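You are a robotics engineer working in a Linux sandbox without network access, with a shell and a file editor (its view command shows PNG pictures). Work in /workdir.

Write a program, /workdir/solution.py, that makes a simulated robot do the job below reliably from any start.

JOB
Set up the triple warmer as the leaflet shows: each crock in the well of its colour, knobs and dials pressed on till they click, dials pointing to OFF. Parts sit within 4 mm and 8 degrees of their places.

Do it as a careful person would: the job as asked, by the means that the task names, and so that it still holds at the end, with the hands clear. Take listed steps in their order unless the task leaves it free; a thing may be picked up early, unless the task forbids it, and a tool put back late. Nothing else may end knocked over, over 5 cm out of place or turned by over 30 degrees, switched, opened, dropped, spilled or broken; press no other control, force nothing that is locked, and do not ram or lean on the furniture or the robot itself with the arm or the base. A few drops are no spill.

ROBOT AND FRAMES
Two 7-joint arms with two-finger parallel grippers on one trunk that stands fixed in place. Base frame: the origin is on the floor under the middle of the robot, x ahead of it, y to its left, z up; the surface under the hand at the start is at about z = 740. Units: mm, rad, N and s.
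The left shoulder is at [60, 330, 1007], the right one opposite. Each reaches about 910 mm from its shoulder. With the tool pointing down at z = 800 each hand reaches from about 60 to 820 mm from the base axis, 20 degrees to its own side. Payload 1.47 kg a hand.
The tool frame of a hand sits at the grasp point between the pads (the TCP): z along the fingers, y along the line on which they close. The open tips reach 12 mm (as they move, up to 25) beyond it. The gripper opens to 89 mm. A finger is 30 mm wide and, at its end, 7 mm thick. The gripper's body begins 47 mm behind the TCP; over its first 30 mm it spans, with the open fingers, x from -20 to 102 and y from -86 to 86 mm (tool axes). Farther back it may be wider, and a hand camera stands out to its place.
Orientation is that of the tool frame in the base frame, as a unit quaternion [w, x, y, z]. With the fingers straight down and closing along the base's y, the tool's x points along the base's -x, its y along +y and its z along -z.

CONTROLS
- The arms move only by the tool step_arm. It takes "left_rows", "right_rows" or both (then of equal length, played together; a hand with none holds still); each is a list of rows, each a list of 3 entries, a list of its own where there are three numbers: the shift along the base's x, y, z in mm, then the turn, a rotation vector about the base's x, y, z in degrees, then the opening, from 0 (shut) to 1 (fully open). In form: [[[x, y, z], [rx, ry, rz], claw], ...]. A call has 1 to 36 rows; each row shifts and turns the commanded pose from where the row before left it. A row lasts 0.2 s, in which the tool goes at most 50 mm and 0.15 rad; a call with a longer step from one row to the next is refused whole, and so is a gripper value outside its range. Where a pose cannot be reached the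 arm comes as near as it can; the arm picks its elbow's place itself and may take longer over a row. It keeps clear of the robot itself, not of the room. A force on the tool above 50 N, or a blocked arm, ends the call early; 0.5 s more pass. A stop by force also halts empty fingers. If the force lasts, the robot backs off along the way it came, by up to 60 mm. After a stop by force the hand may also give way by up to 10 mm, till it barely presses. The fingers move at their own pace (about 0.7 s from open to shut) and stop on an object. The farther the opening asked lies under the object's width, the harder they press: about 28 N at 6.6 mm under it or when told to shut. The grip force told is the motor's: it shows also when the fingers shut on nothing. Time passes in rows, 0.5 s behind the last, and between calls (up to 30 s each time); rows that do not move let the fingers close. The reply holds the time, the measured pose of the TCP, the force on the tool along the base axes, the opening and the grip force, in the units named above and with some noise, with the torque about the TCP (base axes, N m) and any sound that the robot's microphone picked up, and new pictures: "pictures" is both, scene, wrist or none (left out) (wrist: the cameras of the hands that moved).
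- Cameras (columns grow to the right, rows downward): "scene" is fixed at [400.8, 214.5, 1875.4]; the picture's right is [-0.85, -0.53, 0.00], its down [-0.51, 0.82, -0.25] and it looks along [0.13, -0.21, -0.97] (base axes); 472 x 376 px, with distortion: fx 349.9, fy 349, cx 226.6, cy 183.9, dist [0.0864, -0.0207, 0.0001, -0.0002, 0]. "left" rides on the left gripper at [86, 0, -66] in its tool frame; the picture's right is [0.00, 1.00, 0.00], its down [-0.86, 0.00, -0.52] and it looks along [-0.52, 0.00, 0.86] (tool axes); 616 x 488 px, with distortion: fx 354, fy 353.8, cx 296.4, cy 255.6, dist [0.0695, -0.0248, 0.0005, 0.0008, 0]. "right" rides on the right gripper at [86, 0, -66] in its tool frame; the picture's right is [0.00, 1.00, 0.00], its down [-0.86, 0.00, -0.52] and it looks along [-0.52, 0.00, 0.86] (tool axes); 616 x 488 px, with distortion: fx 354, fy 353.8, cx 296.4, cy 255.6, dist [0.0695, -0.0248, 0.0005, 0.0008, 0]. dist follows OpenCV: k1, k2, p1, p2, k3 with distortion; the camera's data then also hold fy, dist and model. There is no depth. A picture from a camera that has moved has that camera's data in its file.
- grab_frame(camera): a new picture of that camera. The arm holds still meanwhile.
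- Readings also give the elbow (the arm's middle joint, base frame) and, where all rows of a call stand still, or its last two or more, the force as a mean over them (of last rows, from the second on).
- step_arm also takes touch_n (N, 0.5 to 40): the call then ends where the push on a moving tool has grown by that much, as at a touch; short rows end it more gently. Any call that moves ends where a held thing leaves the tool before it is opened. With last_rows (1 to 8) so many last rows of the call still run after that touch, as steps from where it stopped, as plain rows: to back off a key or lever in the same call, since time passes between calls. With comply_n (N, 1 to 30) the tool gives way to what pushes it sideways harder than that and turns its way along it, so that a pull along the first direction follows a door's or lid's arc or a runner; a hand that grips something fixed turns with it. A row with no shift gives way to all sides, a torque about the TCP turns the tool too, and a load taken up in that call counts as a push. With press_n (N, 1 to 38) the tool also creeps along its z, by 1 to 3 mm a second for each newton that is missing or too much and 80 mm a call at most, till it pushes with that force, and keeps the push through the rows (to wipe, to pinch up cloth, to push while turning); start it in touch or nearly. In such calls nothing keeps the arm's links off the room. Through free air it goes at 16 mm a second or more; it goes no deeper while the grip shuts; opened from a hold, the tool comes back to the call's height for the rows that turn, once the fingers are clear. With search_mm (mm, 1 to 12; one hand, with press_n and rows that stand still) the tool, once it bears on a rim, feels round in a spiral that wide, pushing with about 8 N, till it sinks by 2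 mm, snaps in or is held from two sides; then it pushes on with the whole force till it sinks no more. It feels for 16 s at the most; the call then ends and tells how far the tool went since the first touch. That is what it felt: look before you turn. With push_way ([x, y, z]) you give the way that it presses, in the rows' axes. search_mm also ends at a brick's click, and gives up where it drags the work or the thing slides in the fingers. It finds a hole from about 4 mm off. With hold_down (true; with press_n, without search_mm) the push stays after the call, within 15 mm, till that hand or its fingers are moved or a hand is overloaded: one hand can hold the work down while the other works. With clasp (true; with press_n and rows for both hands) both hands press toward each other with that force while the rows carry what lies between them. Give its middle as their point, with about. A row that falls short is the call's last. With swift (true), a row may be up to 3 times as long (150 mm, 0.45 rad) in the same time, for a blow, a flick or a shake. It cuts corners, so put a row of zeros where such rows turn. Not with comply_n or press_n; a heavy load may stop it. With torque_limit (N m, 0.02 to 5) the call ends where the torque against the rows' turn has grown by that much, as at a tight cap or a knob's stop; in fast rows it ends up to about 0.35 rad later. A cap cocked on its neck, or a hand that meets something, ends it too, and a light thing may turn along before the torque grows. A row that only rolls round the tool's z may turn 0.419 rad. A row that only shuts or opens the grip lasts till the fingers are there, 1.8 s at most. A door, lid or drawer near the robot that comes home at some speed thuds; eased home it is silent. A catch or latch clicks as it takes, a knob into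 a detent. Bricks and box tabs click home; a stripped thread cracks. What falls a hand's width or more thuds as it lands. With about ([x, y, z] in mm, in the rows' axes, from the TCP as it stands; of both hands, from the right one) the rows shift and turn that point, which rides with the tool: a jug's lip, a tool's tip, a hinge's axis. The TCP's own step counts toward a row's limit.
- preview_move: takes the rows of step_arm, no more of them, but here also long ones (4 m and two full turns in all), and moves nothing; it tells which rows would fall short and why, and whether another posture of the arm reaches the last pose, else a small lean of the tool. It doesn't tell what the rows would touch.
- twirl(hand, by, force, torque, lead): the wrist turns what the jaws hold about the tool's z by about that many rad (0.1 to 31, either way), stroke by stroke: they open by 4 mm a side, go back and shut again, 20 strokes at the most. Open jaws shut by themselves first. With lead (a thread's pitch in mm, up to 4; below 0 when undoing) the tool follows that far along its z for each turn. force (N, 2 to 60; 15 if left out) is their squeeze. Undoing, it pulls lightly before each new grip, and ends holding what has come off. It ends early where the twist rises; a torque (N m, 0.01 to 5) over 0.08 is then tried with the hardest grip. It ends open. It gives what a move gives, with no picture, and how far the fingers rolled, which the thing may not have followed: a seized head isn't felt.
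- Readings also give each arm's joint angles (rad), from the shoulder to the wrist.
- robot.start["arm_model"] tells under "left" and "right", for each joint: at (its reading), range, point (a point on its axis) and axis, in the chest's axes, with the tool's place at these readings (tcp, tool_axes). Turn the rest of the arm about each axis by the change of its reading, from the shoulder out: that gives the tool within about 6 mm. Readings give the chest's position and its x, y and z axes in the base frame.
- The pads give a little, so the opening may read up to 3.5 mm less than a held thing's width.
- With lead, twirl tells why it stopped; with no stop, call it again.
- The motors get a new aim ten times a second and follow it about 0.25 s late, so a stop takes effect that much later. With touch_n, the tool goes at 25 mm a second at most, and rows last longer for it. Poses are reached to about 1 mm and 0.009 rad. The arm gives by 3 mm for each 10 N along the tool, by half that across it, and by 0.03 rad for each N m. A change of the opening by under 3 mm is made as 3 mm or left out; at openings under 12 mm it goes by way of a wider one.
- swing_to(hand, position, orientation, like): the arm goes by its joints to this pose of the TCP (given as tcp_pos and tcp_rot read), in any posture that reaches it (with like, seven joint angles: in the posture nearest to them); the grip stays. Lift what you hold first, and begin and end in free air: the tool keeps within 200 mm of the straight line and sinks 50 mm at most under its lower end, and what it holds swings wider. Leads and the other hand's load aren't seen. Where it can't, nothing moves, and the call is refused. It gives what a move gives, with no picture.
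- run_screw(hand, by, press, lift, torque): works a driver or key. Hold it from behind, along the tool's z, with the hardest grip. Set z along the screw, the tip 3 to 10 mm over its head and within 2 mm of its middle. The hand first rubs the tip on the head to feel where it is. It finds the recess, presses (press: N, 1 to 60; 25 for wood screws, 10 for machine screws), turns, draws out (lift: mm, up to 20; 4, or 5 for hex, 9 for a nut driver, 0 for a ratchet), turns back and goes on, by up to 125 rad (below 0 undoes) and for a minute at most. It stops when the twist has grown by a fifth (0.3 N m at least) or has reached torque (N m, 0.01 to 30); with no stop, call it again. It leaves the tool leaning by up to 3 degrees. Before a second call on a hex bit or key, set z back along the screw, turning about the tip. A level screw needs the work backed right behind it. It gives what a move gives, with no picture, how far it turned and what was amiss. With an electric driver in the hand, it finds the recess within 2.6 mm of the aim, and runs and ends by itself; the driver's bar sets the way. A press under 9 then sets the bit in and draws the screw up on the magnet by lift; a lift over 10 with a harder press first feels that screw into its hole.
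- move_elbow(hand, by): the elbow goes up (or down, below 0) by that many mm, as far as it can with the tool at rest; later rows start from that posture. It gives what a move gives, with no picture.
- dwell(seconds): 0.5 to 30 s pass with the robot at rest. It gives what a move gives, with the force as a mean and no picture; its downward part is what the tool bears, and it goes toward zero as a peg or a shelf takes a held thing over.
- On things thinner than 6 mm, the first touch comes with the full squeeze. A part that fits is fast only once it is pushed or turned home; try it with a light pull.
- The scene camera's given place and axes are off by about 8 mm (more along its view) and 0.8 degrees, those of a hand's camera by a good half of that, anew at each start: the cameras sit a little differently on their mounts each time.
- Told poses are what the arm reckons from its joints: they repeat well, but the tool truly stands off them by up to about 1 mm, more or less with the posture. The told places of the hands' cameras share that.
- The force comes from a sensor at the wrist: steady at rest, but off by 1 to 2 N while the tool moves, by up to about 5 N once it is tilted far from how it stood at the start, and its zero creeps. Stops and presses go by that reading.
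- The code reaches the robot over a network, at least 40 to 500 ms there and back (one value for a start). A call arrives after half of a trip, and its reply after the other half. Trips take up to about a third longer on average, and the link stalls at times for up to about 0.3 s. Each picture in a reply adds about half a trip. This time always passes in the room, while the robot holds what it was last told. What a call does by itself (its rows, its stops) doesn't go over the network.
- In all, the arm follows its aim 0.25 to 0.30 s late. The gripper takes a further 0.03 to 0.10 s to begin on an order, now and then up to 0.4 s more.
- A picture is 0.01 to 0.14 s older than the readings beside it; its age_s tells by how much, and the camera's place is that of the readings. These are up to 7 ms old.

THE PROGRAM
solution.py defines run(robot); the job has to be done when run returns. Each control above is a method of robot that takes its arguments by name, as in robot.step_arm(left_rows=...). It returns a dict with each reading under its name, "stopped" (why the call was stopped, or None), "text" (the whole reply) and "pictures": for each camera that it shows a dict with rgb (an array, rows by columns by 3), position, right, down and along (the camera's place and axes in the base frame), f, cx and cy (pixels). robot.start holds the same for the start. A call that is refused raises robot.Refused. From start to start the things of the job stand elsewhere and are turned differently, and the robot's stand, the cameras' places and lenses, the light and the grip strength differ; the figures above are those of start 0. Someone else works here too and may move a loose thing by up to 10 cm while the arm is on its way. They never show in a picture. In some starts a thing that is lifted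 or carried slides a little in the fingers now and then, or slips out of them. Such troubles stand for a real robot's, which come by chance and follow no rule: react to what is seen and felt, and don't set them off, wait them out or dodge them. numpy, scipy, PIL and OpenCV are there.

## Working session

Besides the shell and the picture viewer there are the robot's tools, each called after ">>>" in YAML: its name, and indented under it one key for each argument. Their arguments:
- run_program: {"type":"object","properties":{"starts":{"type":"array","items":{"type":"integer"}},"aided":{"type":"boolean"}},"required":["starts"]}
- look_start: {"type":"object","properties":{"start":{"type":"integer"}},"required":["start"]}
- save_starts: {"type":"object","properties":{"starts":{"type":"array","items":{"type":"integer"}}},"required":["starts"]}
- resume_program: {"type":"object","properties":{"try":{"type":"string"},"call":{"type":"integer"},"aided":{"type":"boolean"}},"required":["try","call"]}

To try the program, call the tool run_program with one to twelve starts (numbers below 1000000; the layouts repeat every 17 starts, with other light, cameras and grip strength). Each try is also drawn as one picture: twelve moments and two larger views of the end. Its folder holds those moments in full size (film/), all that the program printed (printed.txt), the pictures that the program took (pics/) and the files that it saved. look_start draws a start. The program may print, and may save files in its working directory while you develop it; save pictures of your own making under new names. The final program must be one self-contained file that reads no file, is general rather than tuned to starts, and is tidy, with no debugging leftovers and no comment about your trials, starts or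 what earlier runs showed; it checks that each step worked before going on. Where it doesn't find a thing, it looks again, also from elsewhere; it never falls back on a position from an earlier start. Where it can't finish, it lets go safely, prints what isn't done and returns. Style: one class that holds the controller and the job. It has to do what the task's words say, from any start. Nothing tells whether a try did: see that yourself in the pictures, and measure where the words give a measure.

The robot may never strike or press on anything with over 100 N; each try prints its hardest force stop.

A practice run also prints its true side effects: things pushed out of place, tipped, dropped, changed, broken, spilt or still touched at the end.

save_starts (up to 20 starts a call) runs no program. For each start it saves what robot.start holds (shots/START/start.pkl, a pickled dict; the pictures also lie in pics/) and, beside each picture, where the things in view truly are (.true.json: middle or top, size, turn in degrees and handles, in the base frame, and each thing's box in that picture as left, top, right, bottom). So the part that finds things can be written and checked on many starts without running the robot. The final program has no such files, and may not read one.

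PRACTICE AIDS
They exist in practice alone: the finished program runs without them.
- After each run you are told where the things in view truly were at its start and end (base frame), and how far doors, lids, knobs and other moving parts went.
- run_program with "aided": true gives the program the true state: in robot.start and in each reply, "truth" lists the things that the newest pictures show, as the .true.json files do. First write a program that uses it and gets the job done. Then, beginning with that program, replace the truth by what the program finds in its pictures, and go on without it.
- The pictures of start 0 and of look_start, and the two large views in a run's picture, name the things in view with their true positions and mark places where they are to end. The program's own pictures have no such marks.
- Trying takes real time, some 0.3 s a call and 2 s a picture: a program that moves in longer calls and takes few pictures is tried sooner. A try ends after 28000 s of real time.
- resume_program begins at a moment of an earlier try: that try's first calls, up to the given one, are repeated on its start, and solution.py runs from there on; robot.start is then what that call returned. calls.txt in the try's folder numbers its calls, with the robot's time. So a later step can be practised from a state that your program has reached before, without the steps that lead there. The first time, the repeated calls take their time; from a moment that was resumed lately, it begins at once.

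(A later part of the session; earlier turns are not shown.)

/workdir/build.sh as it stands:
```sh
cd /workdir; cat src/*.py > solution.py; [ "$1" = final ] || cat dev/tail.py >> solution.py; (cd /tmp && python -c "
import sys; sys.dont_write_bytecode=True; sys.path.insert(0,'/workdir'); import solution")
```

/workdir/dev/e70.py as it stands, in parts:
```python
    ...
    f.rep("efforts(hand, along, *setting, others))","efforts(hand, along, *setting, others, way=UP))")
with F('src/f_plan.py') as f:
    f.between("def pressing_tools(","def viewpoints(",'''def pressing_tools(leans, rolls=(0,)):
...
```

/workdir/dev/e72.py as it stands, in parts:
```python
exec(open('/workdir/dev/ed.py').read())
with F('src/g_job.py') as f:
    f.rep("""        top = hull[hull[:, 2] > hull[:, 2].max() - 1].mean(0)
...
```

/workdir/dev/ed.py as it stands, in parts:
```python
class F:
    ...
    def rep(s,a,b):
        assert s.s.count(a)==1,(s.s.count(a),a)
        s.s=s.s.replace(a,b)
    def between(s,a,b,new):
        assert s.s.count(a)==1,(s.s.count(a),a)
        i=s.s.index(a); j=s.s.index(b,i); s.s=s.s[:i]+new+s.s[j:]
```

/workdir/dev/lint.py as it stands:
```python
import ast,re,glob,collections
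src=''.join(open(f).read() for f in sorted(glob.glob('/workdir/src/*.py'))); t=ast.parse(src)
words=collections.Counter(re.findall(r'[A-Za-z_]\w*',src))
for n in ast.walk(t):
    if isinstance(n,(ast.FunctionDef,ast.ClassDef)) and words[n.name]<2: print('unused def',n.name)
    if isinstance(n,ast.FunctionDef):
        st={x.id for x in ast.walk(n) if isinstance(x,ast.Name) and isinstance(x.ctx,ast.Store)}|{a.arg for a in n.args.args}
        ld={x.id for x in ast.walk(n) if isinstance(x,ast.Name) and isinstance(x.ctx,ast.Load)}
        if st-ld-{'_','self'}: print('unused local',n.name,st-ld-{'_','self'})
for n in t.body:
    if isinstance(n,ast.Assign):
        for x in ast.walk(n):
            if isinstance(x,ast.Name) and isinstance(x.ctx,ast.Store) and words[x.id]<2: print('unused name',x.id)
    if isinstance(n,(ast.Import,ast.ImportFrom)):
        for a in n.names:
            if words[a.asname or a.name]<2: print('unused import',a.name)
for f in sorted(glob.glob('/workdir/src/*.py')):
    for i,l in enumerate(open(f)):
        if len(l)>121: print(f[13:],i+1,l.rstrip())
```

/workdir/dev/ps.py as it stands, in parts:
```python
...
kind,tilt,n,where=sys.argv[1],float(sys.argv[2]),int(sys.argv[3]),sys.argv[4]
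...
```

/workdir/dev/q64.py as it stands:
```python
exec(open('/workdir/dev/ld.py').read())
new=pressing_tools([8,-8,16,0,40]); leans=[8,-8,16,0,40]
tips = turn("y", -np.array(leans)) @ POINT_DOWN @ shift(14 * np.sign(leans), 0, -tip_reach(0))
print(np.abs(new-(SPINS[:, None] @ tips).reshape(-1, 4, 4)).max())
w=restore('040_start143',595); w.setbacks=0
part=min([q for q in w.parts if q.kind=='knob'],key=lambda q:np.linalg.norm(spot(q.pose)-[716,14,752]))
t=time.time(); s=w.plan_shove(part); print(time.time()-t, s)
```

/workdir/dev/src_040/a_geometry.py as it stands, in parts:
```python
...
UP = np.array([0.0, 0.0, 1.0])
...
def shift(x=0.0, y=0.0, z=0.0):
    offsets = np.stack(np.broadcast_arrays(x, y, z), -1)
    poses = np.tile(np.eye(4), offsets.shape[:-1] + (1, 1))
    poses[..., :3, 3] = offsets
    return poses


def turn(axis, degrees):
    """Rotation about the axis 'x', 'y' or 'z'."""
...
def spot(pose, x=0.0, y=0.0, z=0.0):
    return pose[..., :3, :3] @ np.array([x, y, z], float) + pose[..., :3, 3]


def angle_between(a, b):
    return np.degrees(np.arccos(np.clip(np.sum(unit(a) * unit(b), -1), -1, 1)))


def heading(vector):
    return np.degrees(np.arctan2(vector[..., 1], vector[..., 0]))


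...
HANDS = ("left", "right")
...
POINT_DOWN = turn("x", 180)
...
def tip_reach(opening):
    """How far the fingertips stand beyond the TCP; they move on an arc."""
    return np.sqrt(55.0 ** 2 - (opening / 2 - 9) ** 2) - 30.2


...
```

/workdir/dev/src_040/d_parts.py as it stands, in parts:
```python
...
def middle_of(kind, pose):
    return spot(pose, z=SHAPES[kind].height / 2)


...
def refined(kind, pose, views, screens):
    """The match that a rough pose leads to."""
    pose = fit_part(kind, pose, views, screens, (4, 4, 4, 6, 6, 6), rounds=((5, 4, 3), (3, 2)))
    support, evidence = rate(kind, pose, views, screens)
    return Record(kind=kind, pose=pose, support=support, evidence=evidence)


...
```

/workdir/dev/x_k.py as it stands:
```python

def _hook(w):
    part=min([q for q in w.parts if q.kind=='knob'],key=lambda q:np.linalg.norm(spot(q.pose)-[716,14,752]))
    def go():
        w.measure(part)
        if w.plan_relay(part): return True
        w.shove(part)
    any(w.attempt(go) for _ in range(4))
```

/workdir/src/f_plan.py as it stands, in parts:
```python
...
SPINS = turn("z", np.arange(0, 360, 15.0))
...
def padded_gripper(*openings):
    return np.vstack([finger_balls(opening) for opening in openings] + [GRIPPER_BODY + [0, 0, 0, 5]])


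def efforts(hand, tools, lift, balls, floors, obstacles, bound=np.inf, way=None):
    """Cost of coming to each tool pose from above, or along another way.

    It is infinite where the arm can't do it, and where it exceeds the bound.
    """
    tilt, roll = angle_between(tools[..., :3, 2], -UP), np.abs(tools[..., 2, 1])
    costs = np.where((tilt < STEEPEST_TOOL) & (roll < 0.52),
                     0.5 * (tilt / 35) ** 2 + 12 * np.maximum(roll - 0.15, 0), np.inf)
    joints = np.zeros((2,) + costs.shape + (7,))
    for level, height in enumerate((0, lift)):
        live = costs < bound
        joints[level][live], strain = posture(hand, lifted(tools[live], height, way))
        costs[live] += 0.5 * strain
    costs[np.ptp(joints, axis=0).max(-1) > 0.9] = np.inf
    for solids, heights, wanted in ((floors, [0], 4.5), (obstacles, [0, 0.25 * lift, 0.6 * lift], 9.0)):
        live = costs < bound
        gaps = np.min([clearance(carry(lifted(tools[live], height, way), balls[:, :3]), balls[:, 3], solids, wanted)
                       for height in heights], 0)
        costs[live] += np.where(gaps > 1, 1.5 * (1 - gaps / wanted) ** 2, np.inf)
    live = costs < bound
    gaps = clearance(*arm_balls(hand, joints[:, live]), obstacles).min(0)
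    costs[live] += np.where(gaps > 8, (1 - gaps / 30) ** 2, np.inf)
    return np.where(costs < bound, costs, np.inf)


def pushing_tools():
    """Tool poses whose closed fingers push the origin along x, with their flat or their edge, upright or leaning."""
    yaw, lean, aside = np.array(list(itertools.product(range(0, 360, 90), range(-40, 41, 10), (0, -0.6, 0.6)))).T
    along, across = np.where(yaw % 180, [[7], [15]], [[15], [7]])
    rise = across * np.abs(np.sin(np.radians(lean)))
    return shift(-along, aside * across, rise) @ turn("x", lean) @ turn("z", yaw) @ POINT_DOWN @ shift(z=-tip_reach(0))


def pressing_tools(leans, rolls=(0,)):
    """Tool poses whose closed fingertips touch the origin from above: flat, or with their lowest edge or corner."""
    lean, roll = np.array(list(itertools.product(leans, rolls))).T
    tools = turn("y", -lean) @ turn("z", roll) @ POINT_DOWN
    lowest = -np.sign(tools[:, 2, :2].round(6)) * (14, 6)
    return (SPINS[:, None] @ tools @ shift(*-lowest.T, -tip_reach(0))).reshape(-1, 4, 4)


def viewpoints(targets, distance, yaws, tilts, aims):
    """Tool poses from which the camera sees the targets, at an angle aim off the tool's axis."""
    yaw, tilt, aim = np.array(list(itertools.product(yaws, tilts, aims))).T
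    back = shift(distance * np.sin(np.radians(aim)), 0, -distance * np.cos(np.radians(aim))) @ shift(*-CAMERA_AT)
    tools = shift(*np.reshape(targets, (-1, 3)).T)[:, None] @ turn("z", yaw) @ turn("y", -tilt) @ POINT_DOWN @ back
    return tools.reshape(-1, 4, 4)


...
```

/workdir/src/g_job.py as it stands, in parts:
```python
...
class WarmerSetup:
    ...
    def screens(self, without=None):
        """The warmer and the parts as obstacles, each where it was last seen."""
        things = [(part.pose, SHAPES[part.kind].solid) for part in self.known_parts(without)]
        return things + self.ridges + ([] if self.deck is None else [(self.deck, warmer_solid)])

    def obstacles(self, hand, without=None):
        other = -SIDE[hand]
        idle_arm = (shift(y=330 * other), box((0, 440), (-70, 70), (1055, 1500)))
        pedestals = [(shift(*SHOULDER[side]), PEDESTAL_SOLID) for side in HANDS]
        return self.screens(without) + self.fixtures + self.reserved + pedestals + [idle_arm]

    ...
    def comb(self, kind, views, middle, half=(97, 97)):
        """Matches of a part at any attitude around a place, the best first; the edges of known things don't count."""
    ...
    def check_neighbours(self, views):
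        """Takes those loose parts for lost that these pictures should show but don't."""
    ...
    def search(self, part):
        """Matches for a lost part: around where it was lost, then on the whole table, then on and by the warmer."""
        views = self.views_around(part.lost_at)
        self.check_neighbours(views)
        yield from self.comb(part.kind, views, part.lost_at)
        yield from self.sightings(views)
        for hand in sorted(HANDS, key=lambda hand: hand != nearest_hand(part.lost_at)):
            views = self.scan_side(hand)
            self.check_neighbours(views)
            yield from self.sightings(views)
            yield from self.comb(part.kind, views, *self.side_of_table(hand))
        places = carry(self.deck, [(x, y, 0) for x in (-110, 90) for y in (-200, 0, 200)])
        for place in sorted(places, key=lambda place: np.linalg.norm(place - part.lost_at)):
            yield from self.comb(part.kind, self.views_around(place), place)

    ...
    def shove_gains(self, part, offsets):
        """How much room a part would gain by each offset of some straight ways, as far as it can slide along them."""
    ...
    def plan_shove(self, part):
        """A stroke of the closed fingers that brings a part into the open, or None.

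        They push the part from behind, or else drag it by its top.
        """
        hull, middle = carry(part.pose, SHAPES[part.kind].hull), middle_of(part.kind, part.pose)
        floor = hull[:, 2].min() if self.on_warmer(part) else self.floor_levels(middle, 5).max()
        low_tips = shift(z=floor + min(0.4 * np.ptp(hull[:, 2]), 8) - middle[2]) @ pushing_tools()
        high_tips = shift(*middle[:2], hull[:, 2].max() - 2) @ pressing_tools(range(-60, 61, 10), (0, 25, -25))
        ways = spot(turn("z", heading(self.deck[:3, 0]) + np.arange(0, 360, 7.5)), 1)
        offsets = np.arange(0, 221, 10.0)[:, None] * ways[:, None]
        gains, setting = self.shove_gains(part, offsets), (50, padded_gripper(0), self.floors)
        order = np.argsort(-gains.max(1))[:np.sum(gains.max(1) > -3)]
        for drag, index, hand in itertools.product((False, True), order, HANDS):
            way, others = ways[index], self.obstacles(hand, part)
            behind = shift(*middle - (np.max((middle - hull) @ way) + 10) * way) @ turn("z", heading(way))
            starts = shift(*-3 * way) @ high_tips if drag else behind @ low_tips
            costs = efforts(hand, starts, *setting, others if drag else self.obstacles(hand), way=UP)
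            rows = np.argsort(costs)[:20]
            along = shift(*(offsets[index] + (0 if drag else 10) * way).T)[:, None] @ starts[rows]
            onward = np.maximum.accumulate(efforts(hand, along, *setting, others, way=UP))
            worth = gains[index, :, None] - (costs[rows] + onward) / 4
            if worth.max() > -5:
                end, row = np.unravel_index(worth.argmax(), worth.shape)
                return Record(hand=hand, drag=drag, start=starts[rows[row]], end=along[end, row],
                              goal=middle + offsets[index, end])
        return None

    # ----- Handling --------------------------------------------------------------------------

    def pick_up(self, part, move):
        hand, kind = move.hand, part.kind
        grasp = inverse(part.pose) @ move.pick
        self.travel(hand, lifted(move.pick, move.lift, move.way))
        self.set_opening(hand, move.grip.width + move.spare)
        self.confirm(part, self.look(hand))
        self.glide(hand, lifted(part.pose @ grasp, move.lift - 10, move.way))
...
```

```bash
cd /workdir && cat > dev/e73.py <<'E'
exec(open('/workdir/dev/ed.py').read())
with F('src/f_plan.py') as f:
    f.between("def pressing_tools(","def viewpoints(",'''def pressing_tools(leans, rolls=(0,), asides=(0,)):
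    """Tool poses whose closed fingertips touch the origin from above: flat, or with their edge where they lean."""
    lean, roll, aside = np.array(list(itertools.product(leans, rolls, asides))).T
    along, across = np.where(roll % 180, [[6], [15]], [[14], [7]])
    tips = turn("y", -lean) @ shift(along * np.sign(lean), aside * across) @ turn("z", roll)
    return (SPINS[:, None] @ tips @ POINT_DOWN @ shift(z=-tip_reach(0))).reshape(-1, 4, 4)


''')
    f.rep('''bound=np.inf, way=None):
    """Cost of coming to each tool pose from above, or along another way.

    It is infinite where the arm can't do it, and where it exceeds the bound.
    """
    tilt, roll = angle_between(tools[..., :3, 2], -UP), np.abs(tools[..., 2, 1])
''','''bound=np.inf, way=None, gripping=True):
    """Cost of coming to each tool pose from above, or along another way; a grip should close about level.

    It is infinite where the arm can't do it, and where it exceeds the bound.
    """
    tilt, roll = angle_between(tools[..., :3, 2], -UP), np.abs(tools[..., 2, 1]) * gripping
''')
with F('src/g_job.py') as f:
    f.between("        low_tips = shift(z=floor","                return Record(hand=hand, drag=drag",'''        low_tips = shift(z=floor + min(0.4 * np.ptp(hull[:, 2]), 8) - middle[2]) @ pushing_tools()
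        high_tips = pressing_tools(range(0, 61, 10), range(0, 360, 90), (0, 0.5, -0.5))
        ways = spot(turn("z", heading(self.deck[:3, 0]) + np.arange(0, 360, 7.5)), 1)
        offsets = np.arange(0, 221, 10.0)[:, None] * ways[:, None]
        gains = self.shove_gains(part, offsets)
        order = np.argsort(-gains.max(1))[:np.sum(gains.max(1) > -3)]
        rate_tools = functools.partial(efforts, lift=50, balls=padded_gripper(0), floors=self.floors, way=UP,
                                       gripping=False)
        for drag, index, hand in itertools.product((False, True), order, HANDS):
            way, others = ways[index], self.obstacles(hand, part)
            behind = shift(*middle - (np.max((middle - hull) @ way) + 10) * way) @ turn("z", heading(way))
            starts = shift(*(middle - 3 * way)[:2], hull[:, 2].max() - 2) @ high_tips if drag else behind @ low_tips
            costs = rate_tools(hand, starts, obstacles=others if drag else self.obstacles(hand))
            rows = np.argsort(costs)[:20]
            along = shift(*(offsets[index] + (0 if drag else 10) * way).T)[:, None] @ starts[rows]
            onward = np.maximum.accumulate(rate_tools(hand, along, obstacles=others))
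            worth = gains[index, :, None] - (costs[rows] + onward) / 4
            if worth.max() > -5:
                end, row = np.unravel_index(worth.argmax(), worth.shape)
''')
E
python dev/e73.py; OMP_NUM_THREADS=1 python dev/q64.py; sh dev/res.sh 040_start143 595 dev/x_k.py;  (BEHIND=1 V=1 OMP_NUM_THREADS=1 timeout 500 python dev/ps.py knob 77 14 table 1)
```

```text
3.552713678800501e-15
2.014817476272583 namespace(hand='left', drag=True, start=array([[ -1.  ,   0.  ,  -0.  , 727.12],
       [  0.  ,   0.5 ,  -0.87,  46.95],
       [ -0.  ,  -0.87,  -0.5 , 787.69],
       [  0.  ,   0.  ,   0.  ,   1.  ]]), end=array([[ -1.  ,   0.  ,  -0.  , 736.86],
       [  0.  ,   0.5 ,  -0.87,  29.49],
       [ -0.  ,  -0.87,  -0.5 , 787.69],
       [  0.  ,   0.  ,   0.  ,   1.  ]]), goal=array([730.82,   9.03, 755.12]))
start66 deck(132 124) ax147 [l c7.4 w30 tl15>58](514 323 752 t11) SEAT l c0.1 w30 tl9>9 4s
start71 deck(126 109) ax109 {shove 3 -9}{shove 0 9}{shove 0 9}{shove 0 9}{shove 0 9}{shove 0 59} 65s
start44 deck(153 -83) ax174 {drag 1 -9}{drag 6 -39}{drag 0 9}{drag 0 -9}{drag 0 9}{drag 0 -9} 58s
start65 deck(122 -128) ax-10 STUCK 11s
start63 deck(164 -174) ax-169 {shove -5 8}[r c6.6 w30 tl30>37](511 -322 752 t11) SEAT r c0.5 w30 tl9>9 13s
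start71 deck(143 -91) ax-57 [r c2.7 w30 tl47>30](488 -468 749 t0) SEAT r c0.1 w30 tl9>9 4s
start69 deck(149 109) ax68 {shove -17 138}[l c4.6 w30 tl7>58](511 389 752 t11) SEAT l c0.1 w30 tl9>9 14s
start71 deck(160 143) ax169 {shove -1 9}[r c6.2 w30 tl2>68](488 -471 752 t11) SEAT r c0.1 w30 tl9>9 13s
start72 deck(123 -108) ax-129 STUCK 10s
start54 deck(163 -29) ax-147 [l c8.5 w30 tl14>68](490 192 752 t12) SEAT r c0.1 w30 tl9>9 4s
start89 deck(147 -96) ax-83 STUCK 9s
start36 deck(115 -47) ax114 {drag 14 -109}[r c3.1 w20 tl12>5](497 -446 765 t85) [r c2.4 w30 tl41>28](492 219 752 t11) SEAT l c0.1 w30 tl9>10 30s
start36 deck(132 -149) ax-132 {drag 0 -89}[r c3.0 w30 tl47>30](490 -457 749 t0) SEAT r c0.1 w30 tl9>10 15s
start77 deck(120 -92) ax26 {drag 0 -9}{drag 0 -9}{drag 3 -149}[r c1.2 w30 tl12>5](477 -498 765 t85) [r c2.2 w30 tl41>39](490 189 749 t0) SEAT r c0.1 w30 tl9>9 51s
knob 77.0 table moves [5 0 3 4 1 0 1]
```

>>> resume_program:
  try: "040_start143"
  call: 595

```text
start 143: the program ran to its end; ended at 1421 s after 140 calls; force stops 0; side effects: none; picture: runs/044_start143/film.png
truly, at the start (base frame, mm): triple warmer middle [608.0, -103.0, 780.0], turned -90.0 degrees; small red crock middle [555.0, 177.0, 787.0], turned -90.0 degrees; small lid middle [432.0, -531.0, 764.0], turned -72.0 degrees; lid rest middle [435.0, 17.0, 792.0], turned -90.0 degrees; small cream crock middle [699.0, 282.0, 787.0], turned 134.0 degrees; small lid middle [503.0, -380.0, 764.0], turned -86.0 degrees; lid rest middle [435.0, -68.0, 792.0], turned -90.0 degrees; small green crock middle [447.0, 376.0, 783.0], turned 114.0 degrees; small lid middle [621.0, -382.0, 764.0], turned -99.0 degrees; lid rest middle [435.0, -153.0, 792.0], turned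 -90.0 degrees; spoon cup middle [538.0, -523.0, 781.0], turned -43.0 degrees; lid knob middle [574.0, -636.0, 753.0], turned 141.0 degrees; grey dial middle [557.0, 380.0, 749.0], turned -3.0 degrees; lid knob middle [366.0, -331.0, 753.0], turned 57.0 degrees; grey dial middle [566.0, 330.0, 759.0], turned -111.0 degrees; lid knob middle [642.0, -595.0, 753.0], turned -17.0 degrees
truly, at the end (base frame, mm): triple warmer middle [608.0, -103.0, 780.0], turned -90.0 degrees; small red crock middle [621.0, 15.0, 799.0], turned 40.0 degrees; small lid middle [622.0, -223.0, 844.0], turned -65.0 degrees; lid rest middle [690.0, 15.0, 830.0], turned -90.0 degrees; small cream crock middle [621.0, -103.0, 799.0], turned 104.0 degrees; small lid middle [622.0, -104.0, 844.0], turned 179.0 degrees; lid rest middle [689.0, -104.0, 830.0], turned -90.0 degrees; small green crock middle [621.0, -223.0, 799.0], turned -1.0 degrees; small lid middle [620.0, 15.0, 844.0], turned 27.0 degrees; lid rest middle [686.0, -224.0, 831.0], turned -91.0 degrees; spoon cup middle [538.0, -523.0, 781.0], turned -43.0 degrees; lid knob middle [574.0, -636.0, 753.0], turned 141.0 degrees; grey dial middle [540.0, 17.0, 817.0], turned -90.0 degrees; lid knob middle [620.0, 15.0, 858.0], turned -33.0 degrees; grey dial middle [539.0, -103.0, 817.0], turned -91.0 degrees; lid knob middle [719.0, 25.0, 754.0], turned -174.0 degrees
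Setback: the knob wasn't found again
Setback: the knob isn't where it was
Setback: the knob isn't where it was
```

```bash
cd /workdir && cut -c1-220 runs/044_start143/log.txt | grep -v "measure\|find_again" | head -70
```

```text
1077 #606 locate knob<716.3 13.7 751.9 t79.4 h105> [view2 view3 view4] -> True  cpu1.0
1077 #606 plan_relay knob<716.3 13.8 751.9 t78.4 h102> ->   cpu11.6
1077 #606 plan_shove knob<716.3 13.8 751.9 t78.4 h102> -> push(left <727.0 46.6 787.3 t120.0 h180> <731.9 37.9 787.3 t120.0 h180>)  cpu2.1
1102 #609 confirm knob<716.3 13.8 751.9 t78.4 h102> view5 ->   cpu0.0
   #610 step_arm {'touch_n': 3} <726.1 46.0 786.2 t119.6 h-180> F [ 0.8 -0.7  1.5] op 0.0 stopped in row 12 (left hand): the force on the tool changed 
   #611 step_arm {'press_n': 5} <726.3 45.8 786.0 t119.4 h-180> F [ 0.8 -0.6  4.8] op 0.0  
   #612 step_arm {'press_n': 5} <729.7 44.0 786.2 t119.6 h-180> F [1.5 1.2 5. ] op 0.0  
   #613 step_arm {'press_n': 5} <732.5 40.4 786.3 t119.7 h180> F [1.3 2.5 6.6] op 0.0  
1111 #614 shove knob<716.3 13.8 751.9 t78.4 h102> -> True  cpu2.4
1131 #626 comb knob [view6 view7 view8 view9 view10] [726.5  19.9 754.6] -> []  cpu8.7
1160 #638 comb knob [view11 view12 view13 view14 view15 view16] [563.4 181.1 807.4] [265 290] -> []  cpu10.9
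1198 #651 comb knob [view17 view18 view19 view20 view21 view22] [ 563.4 -388.9  807.4] [265 290] -> []  cpu10.1
1237 #662 comb knob [view23 view24 view25 view26 view27] [701.3  94.8 807.4] -> []  cpu8.3
1264 #673 comb knob [view28 view29 view30 view31 view32] [ 698.4 -105.2  807.4] -> []  cpu8.7
1294 #685 comb knob [view33 view34 view35 view36 view37] [501.3  97.7 807.3] -> []  cpu9.6
1322 #697 comb knob [view38 view39 view40 view41 view42] [ 498.4 -102.3  807.3] -> []  cpu10.0
1347 #707 comb knob [view43 view44 view45 view46 view47] [ 695.5 -305.2  807.5] -> []  cpu9.4
1371 #717 comb knob [view48 view49 view50 view51 view52] [ 495.5 -302.3  807.4] -> []  cpu8.8
1401 #726 locate knob<715.4 12.5 751.8 t79.2 h97> [view53 view54 view55] -> True  cpu1.1
1420 #735 locate knob<715.5 12.4 751.4 t78.4 h61> [view56 view57 view58] -> True  cpu1.1
cpu 133.486179946
```

```bash
cd /workdir && cat > dev/e74.py <<'E'
exec(open('/workdir/dev/ed.py').read())
with F('src/g_job.py') as f:
    f.between("        order = np.argsort(-gains.max(1))","    # ----- Handling",'''        rate_tools = functools.partial(efforts, lift=50, balls=padded_gripper(0), floors=self.floors, way=UP,
                                       gripping=False)
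        best, most = None, -15
        for drag, index, hand in itertools.product((False, True), np.argsort(-gains.max(1)), HANDS):
            if gains[index].max() - 10 * drag < most:
                continue
            way, others = ways[index], self.obstacles(hand, part)
            behind = shift(*middle - (np.max((middle - hull) @ way) + 10) * way) @ turn("z", heading(way))
            starts = shift(*(middle - 3 * way)[:2], hull[:, 2].max() - 2) @ high_tips if drag else behind @ low_tips
            costs = rate_tools(hand, starts, obstacles=others if drag else self.obstacles(hand))
            rows = np.argsort(costs)[:20]
            along = shift(*(offsets[index] + (0 if drag else 10) * way).T)[:, None] @ starts[rows]
            onward = np.maximum.accumulate(rate_tools(hand, along, obstacles=others))
            worth = gains[index, :, None] - 10 * drag - (costs[rows] + onward) / 2
            if worth.max() > most:
                (end, row), most = np.unravel_index(worth.argmax(), worth.shape), worth.max()
                best = Record(hand=hand, drag=drag, start=starts[rows[row]], end=along[end, row],
                              goal=middle + offsets[index, end])
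        return best

''')
    f.rep("""        self.check_neighbours(views)
        yield from self.comb(part.kind, views, part.lost_at)
""","""        self.check_neighbours(views)
        for pose in shift(*part.lost_at - middle_of(part.kind, part.pose)) @ part.pose, part.pose:
            match = views and refined(part.kind, pose, views, self.screens())
            if match and match.support > 0.2 and part.kind != "crock":
                yield match
        yield from self.comb(part.kind, views, part.lost_at)
""")
E
python dev/e74.py; OMP_NUM_THREADS=1 python dev/q64.py; sh dev/res.sh 040_start143 595 dev/x_k.py;  (BEHIND=1 V=1 OMP_NUM_THREADS=1 timeout 500 python dev/ps.py knob 77 14 table 1)
```

```text
3.552713678800501e-15
5.320520639419556 namespace(hand='left', drag=True, start=array([[ -1.  ,   0.  ,  -0.  , 725.6 ],
       [  0.  ,   0.5 ,  -0.87,  43.99],
       [ -0.  ,  -0.87,  -0.5 , 787.69],
       [  0.  ,   0.  ,   0.  ,   1.  ]]), end=array([[ -1.  ,   0.  ,  -0.  , 745.46],
       [  0.  ,   0.5 ,  -0.87,  46.31],
       [ -0.  ,  -0.87,  -0.5 , 787.69],
       [  0.  ,   0.  ,   0.  ,   1.  ]]), goal=array([740.94,  28.82, 755.12]))
start66 deck(132 124) ax147 [l c7.4 w30 tl15>58](514 323 752 t11) SEAT l c0.1 w30 tl9>9 5s
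start71 deck(126 109) ax109 {drag 33 -125}[r c5.5 w30 tl2>68](488 -471 752 t11) SEAT r c0.1 w30 tl9>9 22s
start44 deck(153 -83) ax174 {drag 8 -49}{shove -5 8}{drag 5 -8}{shove -5 8}{drag 5 -8}{shove -5 8} 84s
start65 deck(122 -128) ax-10 STUCK 15s
start63 deck(164 -174) ax-169 {drag -26 -64}[r c5.0 w30 tl30>37](511 -322 752 t11) SEAT r c0.5 w30 tl9>9 18s
start71 deck(143 -91) ax-57 [r c2.7 w30 tl47>30](488 -468 749 t0) SEAT r c0.1 w30 tl9>9 5s
start69 deck(149 109) ax68 {shove -17 138}[l c4.6 w30 tl7>58](511 389 752 t11) SEAT l c0.1 w30 tl9>9 19s
start71 deck(160 143) ax169 {drag -15 118}[r c1.9 w30 tl47>30](488 -468 749 t0) SEAT r c0.1 w30 tl9>9 21s
start72 deck(123 -108) ax-129 STUCK 14s
start54 deck(163 -29) ax-147 [l c8.5 w30 tl14>68](490 192 752 t12) SEAT r c0.1 w30 tl9>9 5s
start89 deck(147 -96) ax-83 STUCK 14s
start36 deck(115 -47) ax114 {drag 19 -46}{drag 0 -139}[r c1.2 w30 tl7>14](497 -446 765 t85) [r c2.4 w30 tl41>28](492 219 752 t11) SEAT l c0.1 w30 tl9>10 56s
start36 deck(132 -149) ax-132 {drag 0 -89}[r c3.0 w30 tl47>30](490 -457 749 t0) SEAT r c0.1 w30 tl9>10 19s
start77 deck(120 -92) ax26 {drag 17 10}{drag 0 9}{drag 0 -9}{drag 0 9}{drag 0 -9}{drag 0 9} 100s
knob 77.0 table moves [5 0 3 5 0 1]
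```

>>> resume_program:
  try: "040_start143"
  call: 595

```text
start 143: the program ran to its end; ended at 1263 s after 93 calls; force stops 0; side effects: none; picture: runs/045_start143/film.png
truly, at the start (base frame, mm): triple warmer middle [608.0, -103.0, 780.0], turned -90.0 degrees; small red crock middle [555.0, 177.0, 787.0], turned -90.0 degrees; small lid middle [432.0, -531.0, 764.0], turned -72.0 degrees; lid rest middle [435.0, 17.0, 792.0], turned -90.0 degrees; small cream crock middle [699.0, 282.0, 787.0], turned 134.0 degrees; small lid middle [503.0, -380.0, 764.0], turned -86.0 degrees; lid rest middle [435.0, -68.0, 792.0], turned -90.0 degrees; small green crock middle [447.0, 376.0, 783.0], turned 114.0 degrees; small lid middle [621.0, -382.0, 764.0], turned -99.0 degrees; lid rest middle [435.0, -153.0, 792.0], turned -90.0 degrees; spoon cup middle [538.0, -523.0, 781.0], turned -43.0 degrees; lid knob middle [574.0, -636.0, 753.0], turned 141.0 degrees; grey dial middle [557.0, 380.0, 749.0], turned -3.0 degrees; lid knob middle [366.0, -331.0, 753.0], turned 57.0 degrees; grey dial middle [566.0, 330.0, 759.0], turned -111.0 degrees; lid knob middle [642.0, -595.0, 753.0], turned -17.0 degrees
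truly, at the end (base frame, mm):
```

```bash
cd /workdir && cut -c1-220 runs/045_start143/log.txt | grep -v "measure\|find_again" | head -70
```

```text
1074 #606 locate knob<716.2 14.2 752.4 t75.7 h70> [view2 view3 view4] -> True  cpu0.4
1074 #606 plan_relay knob<716.2 14.2 752.4 t75.8 h70> ->   cpu13.9
1074 #606 plan_shove knob<716.2 14.2 752.4 t75.8 h70> -> push(left <725.6 43.1 788.6 t120.0 h180> <753.5 54.2 788.6 t120.0 h180>)  cpu4.4
1100 #609 confirm knob<716.2 14.2 752.4 t75.8 h70> view5 ->   cpu0.0
   #610 step_arm {'touch_n': 3} <725.4 42.7 789.4 t119.7 h-180> F [ 0.9 -0.6  2.3] op 0.0 stopped in row 12 (left hand): the force on the tool changed 
   #611 step_arm {'press_n': 5} <725.1 43.5 789.1 t120.0 h-180> F [0.8 0.3 4.2] op 0.0  
   #612 step_arm {'press_n': 5} <732.0 46.0 788.2 t120.0 h-180> F [0.8 0.  3.9] op 0.0  
   #613 step_arm {'press_n': 5} <738.4 48.5 786.2 t120.0 h-180> F [ 0.8 -0.3  3.1] op 0.0  
   #614 step_arm {'press_n': 5} <745.1 50.9 784.4 t120.0 h-180> F [ 0.9 -0.9  2.6] op 0.0  
   #615 step_arm {'press_n': 5} <752.7 54.0 784.3 t120.2 h180> F [ 1.3 -0.6  3.8] op 0.0  
1112 #616 shove knob<716.2 14.2 752.4 t75.8 h70> -> True  cpu4.8
1130 #627 comb knob [view6 view7 view8 view9 view10] [748.   37.3 755.7] -> [knob<738.4 48.8 766.3 t177.1 h180> s0.68]  cpu10.1
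1160 #637 locate knob<737.8 50.9 768.7 t175.6 h-180> [view11 view12 view13] -> True  cpu1.0
1177 #646 locate knob<737.9 51.0 768.5 t175.9 h-180> [view14 view15 view16] -> True  cpu0.3
1177 #646 plan_relay knob<737.9 51.0 768.5 t175.9 h-180> ->   cpu12.8
1177 #646 plan_shove knob<737.9 51.0 768.5 t175.9 h-180> -> push(left <741.1 56.7 791.1 t150.0 h30> <742.5 156.7 791.1 t150.0 h30>)  cpu2.6
1198 #649 confirm knob<738.5 50.7 768.5 t175.9 h-180> view17 ->   cpu0.0
   #650 step_arm {'touch_n': 3} <740.7 56.8 790.7 t150.1 h30> F [ 0.5 -0.6  0.8] op 0.0 stopped in row 12 (left hand): the force on the tool changed 
   #651 step_arm {'press_n': 5} <741.0 56.6 790.5 t149.9 h30> F [ 0.7 -1.2  3.9] op 0.0  
   #652 step_arm {'press_n': 5} <740.7 64.1 790.5 t149.8 h30> F [ 1.1 -2.5  4.9] op 0.0  
   #653 step_arm {'press_n': 5} <741.1 73.1 790.5 t149.7 h30> F [ 1.1 -2.4  4.7] op 0.0  
   #654 step_arm {'press_n': 5} <740.4 82.4 790.6 t149.8 h30> F [-0.1 -2.6  5.1] op 0.0  
   #655 step_arm {'press_n': 5} <741.0 91.1 790.3 t149.5 h30> F [ 0.6 -2.7  4.6] op 0.0  
   #656 step_arm {'press_n': 5} <741.0 100.5 790.3 t149.5 h30> F [ 1.  -2.2  5.7] op 0.0  
   #657 step_arm {'press_n': 5} <740.6 109.1 790.5 t149.6 h30> F [ 0.2 -2.4  4.8] op 0.0  
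   #658 step_arm {'press_n': 5} <741.0 118.5 790.4 t149.6 h30> F [ 0.8 -2.1  4.6] op 0.0  
   #659 step_arm {'press_n': 5} <740.4 127.6 790.4 t149.6 h30> F [ 0.6 -2.2  4.8] op 0.0  
   #660 step_arm {'press_n': 5} <740.8 137.2 790.3 t149.6 h30> F [ 0.8 -1.9  4.8] op 0.0  
   #661 step_arm {'press_n': 5} <740.4 145.5 790.4 t149.6 h30> F [ 0.6 -2.   4.9] op 0.0  
   #662 step_arm {'press_n': 5} <740.8 154.7 790.4 t149.6 h30> F [ 1.  -2.4  4.9] op 0.0  
1221 #663 shove knob<738.5 50.7 768.5 t175.9 h-180> -> True  cpu3.0
1248 #680 locate knob<739.3 145.0 766.2 t176.9 h180> [view23 view24 view25] -> True  cpu1.1
1263 #688 locate knob<739.2 145.1 766.4 t178.0 h-180> [view26 view27 view28] -> True  cpu0.4
1263 #688 plan_relay knob<739.2 145.1 766.5 t178.3 h-180> -> move(left c4.3 lean-150 w21 sp14 pick<736.5 143.8 780.8 t151.6 h21> put<477.9 156.4 784.5 t142.0 h0>)  cpu11.4
cpu 67.511119919
```

```bash
cd /workdir && sh build.sh && python dev/lint.py; rm -rf runs/04[1-5]_*/v runs/04[1-5]_*/pics; df -h . | tail -1
```

```text
unused local deck_outline {'eye'}
unused def __init__
/dev/vda        252G   11G   71G  14% /
```

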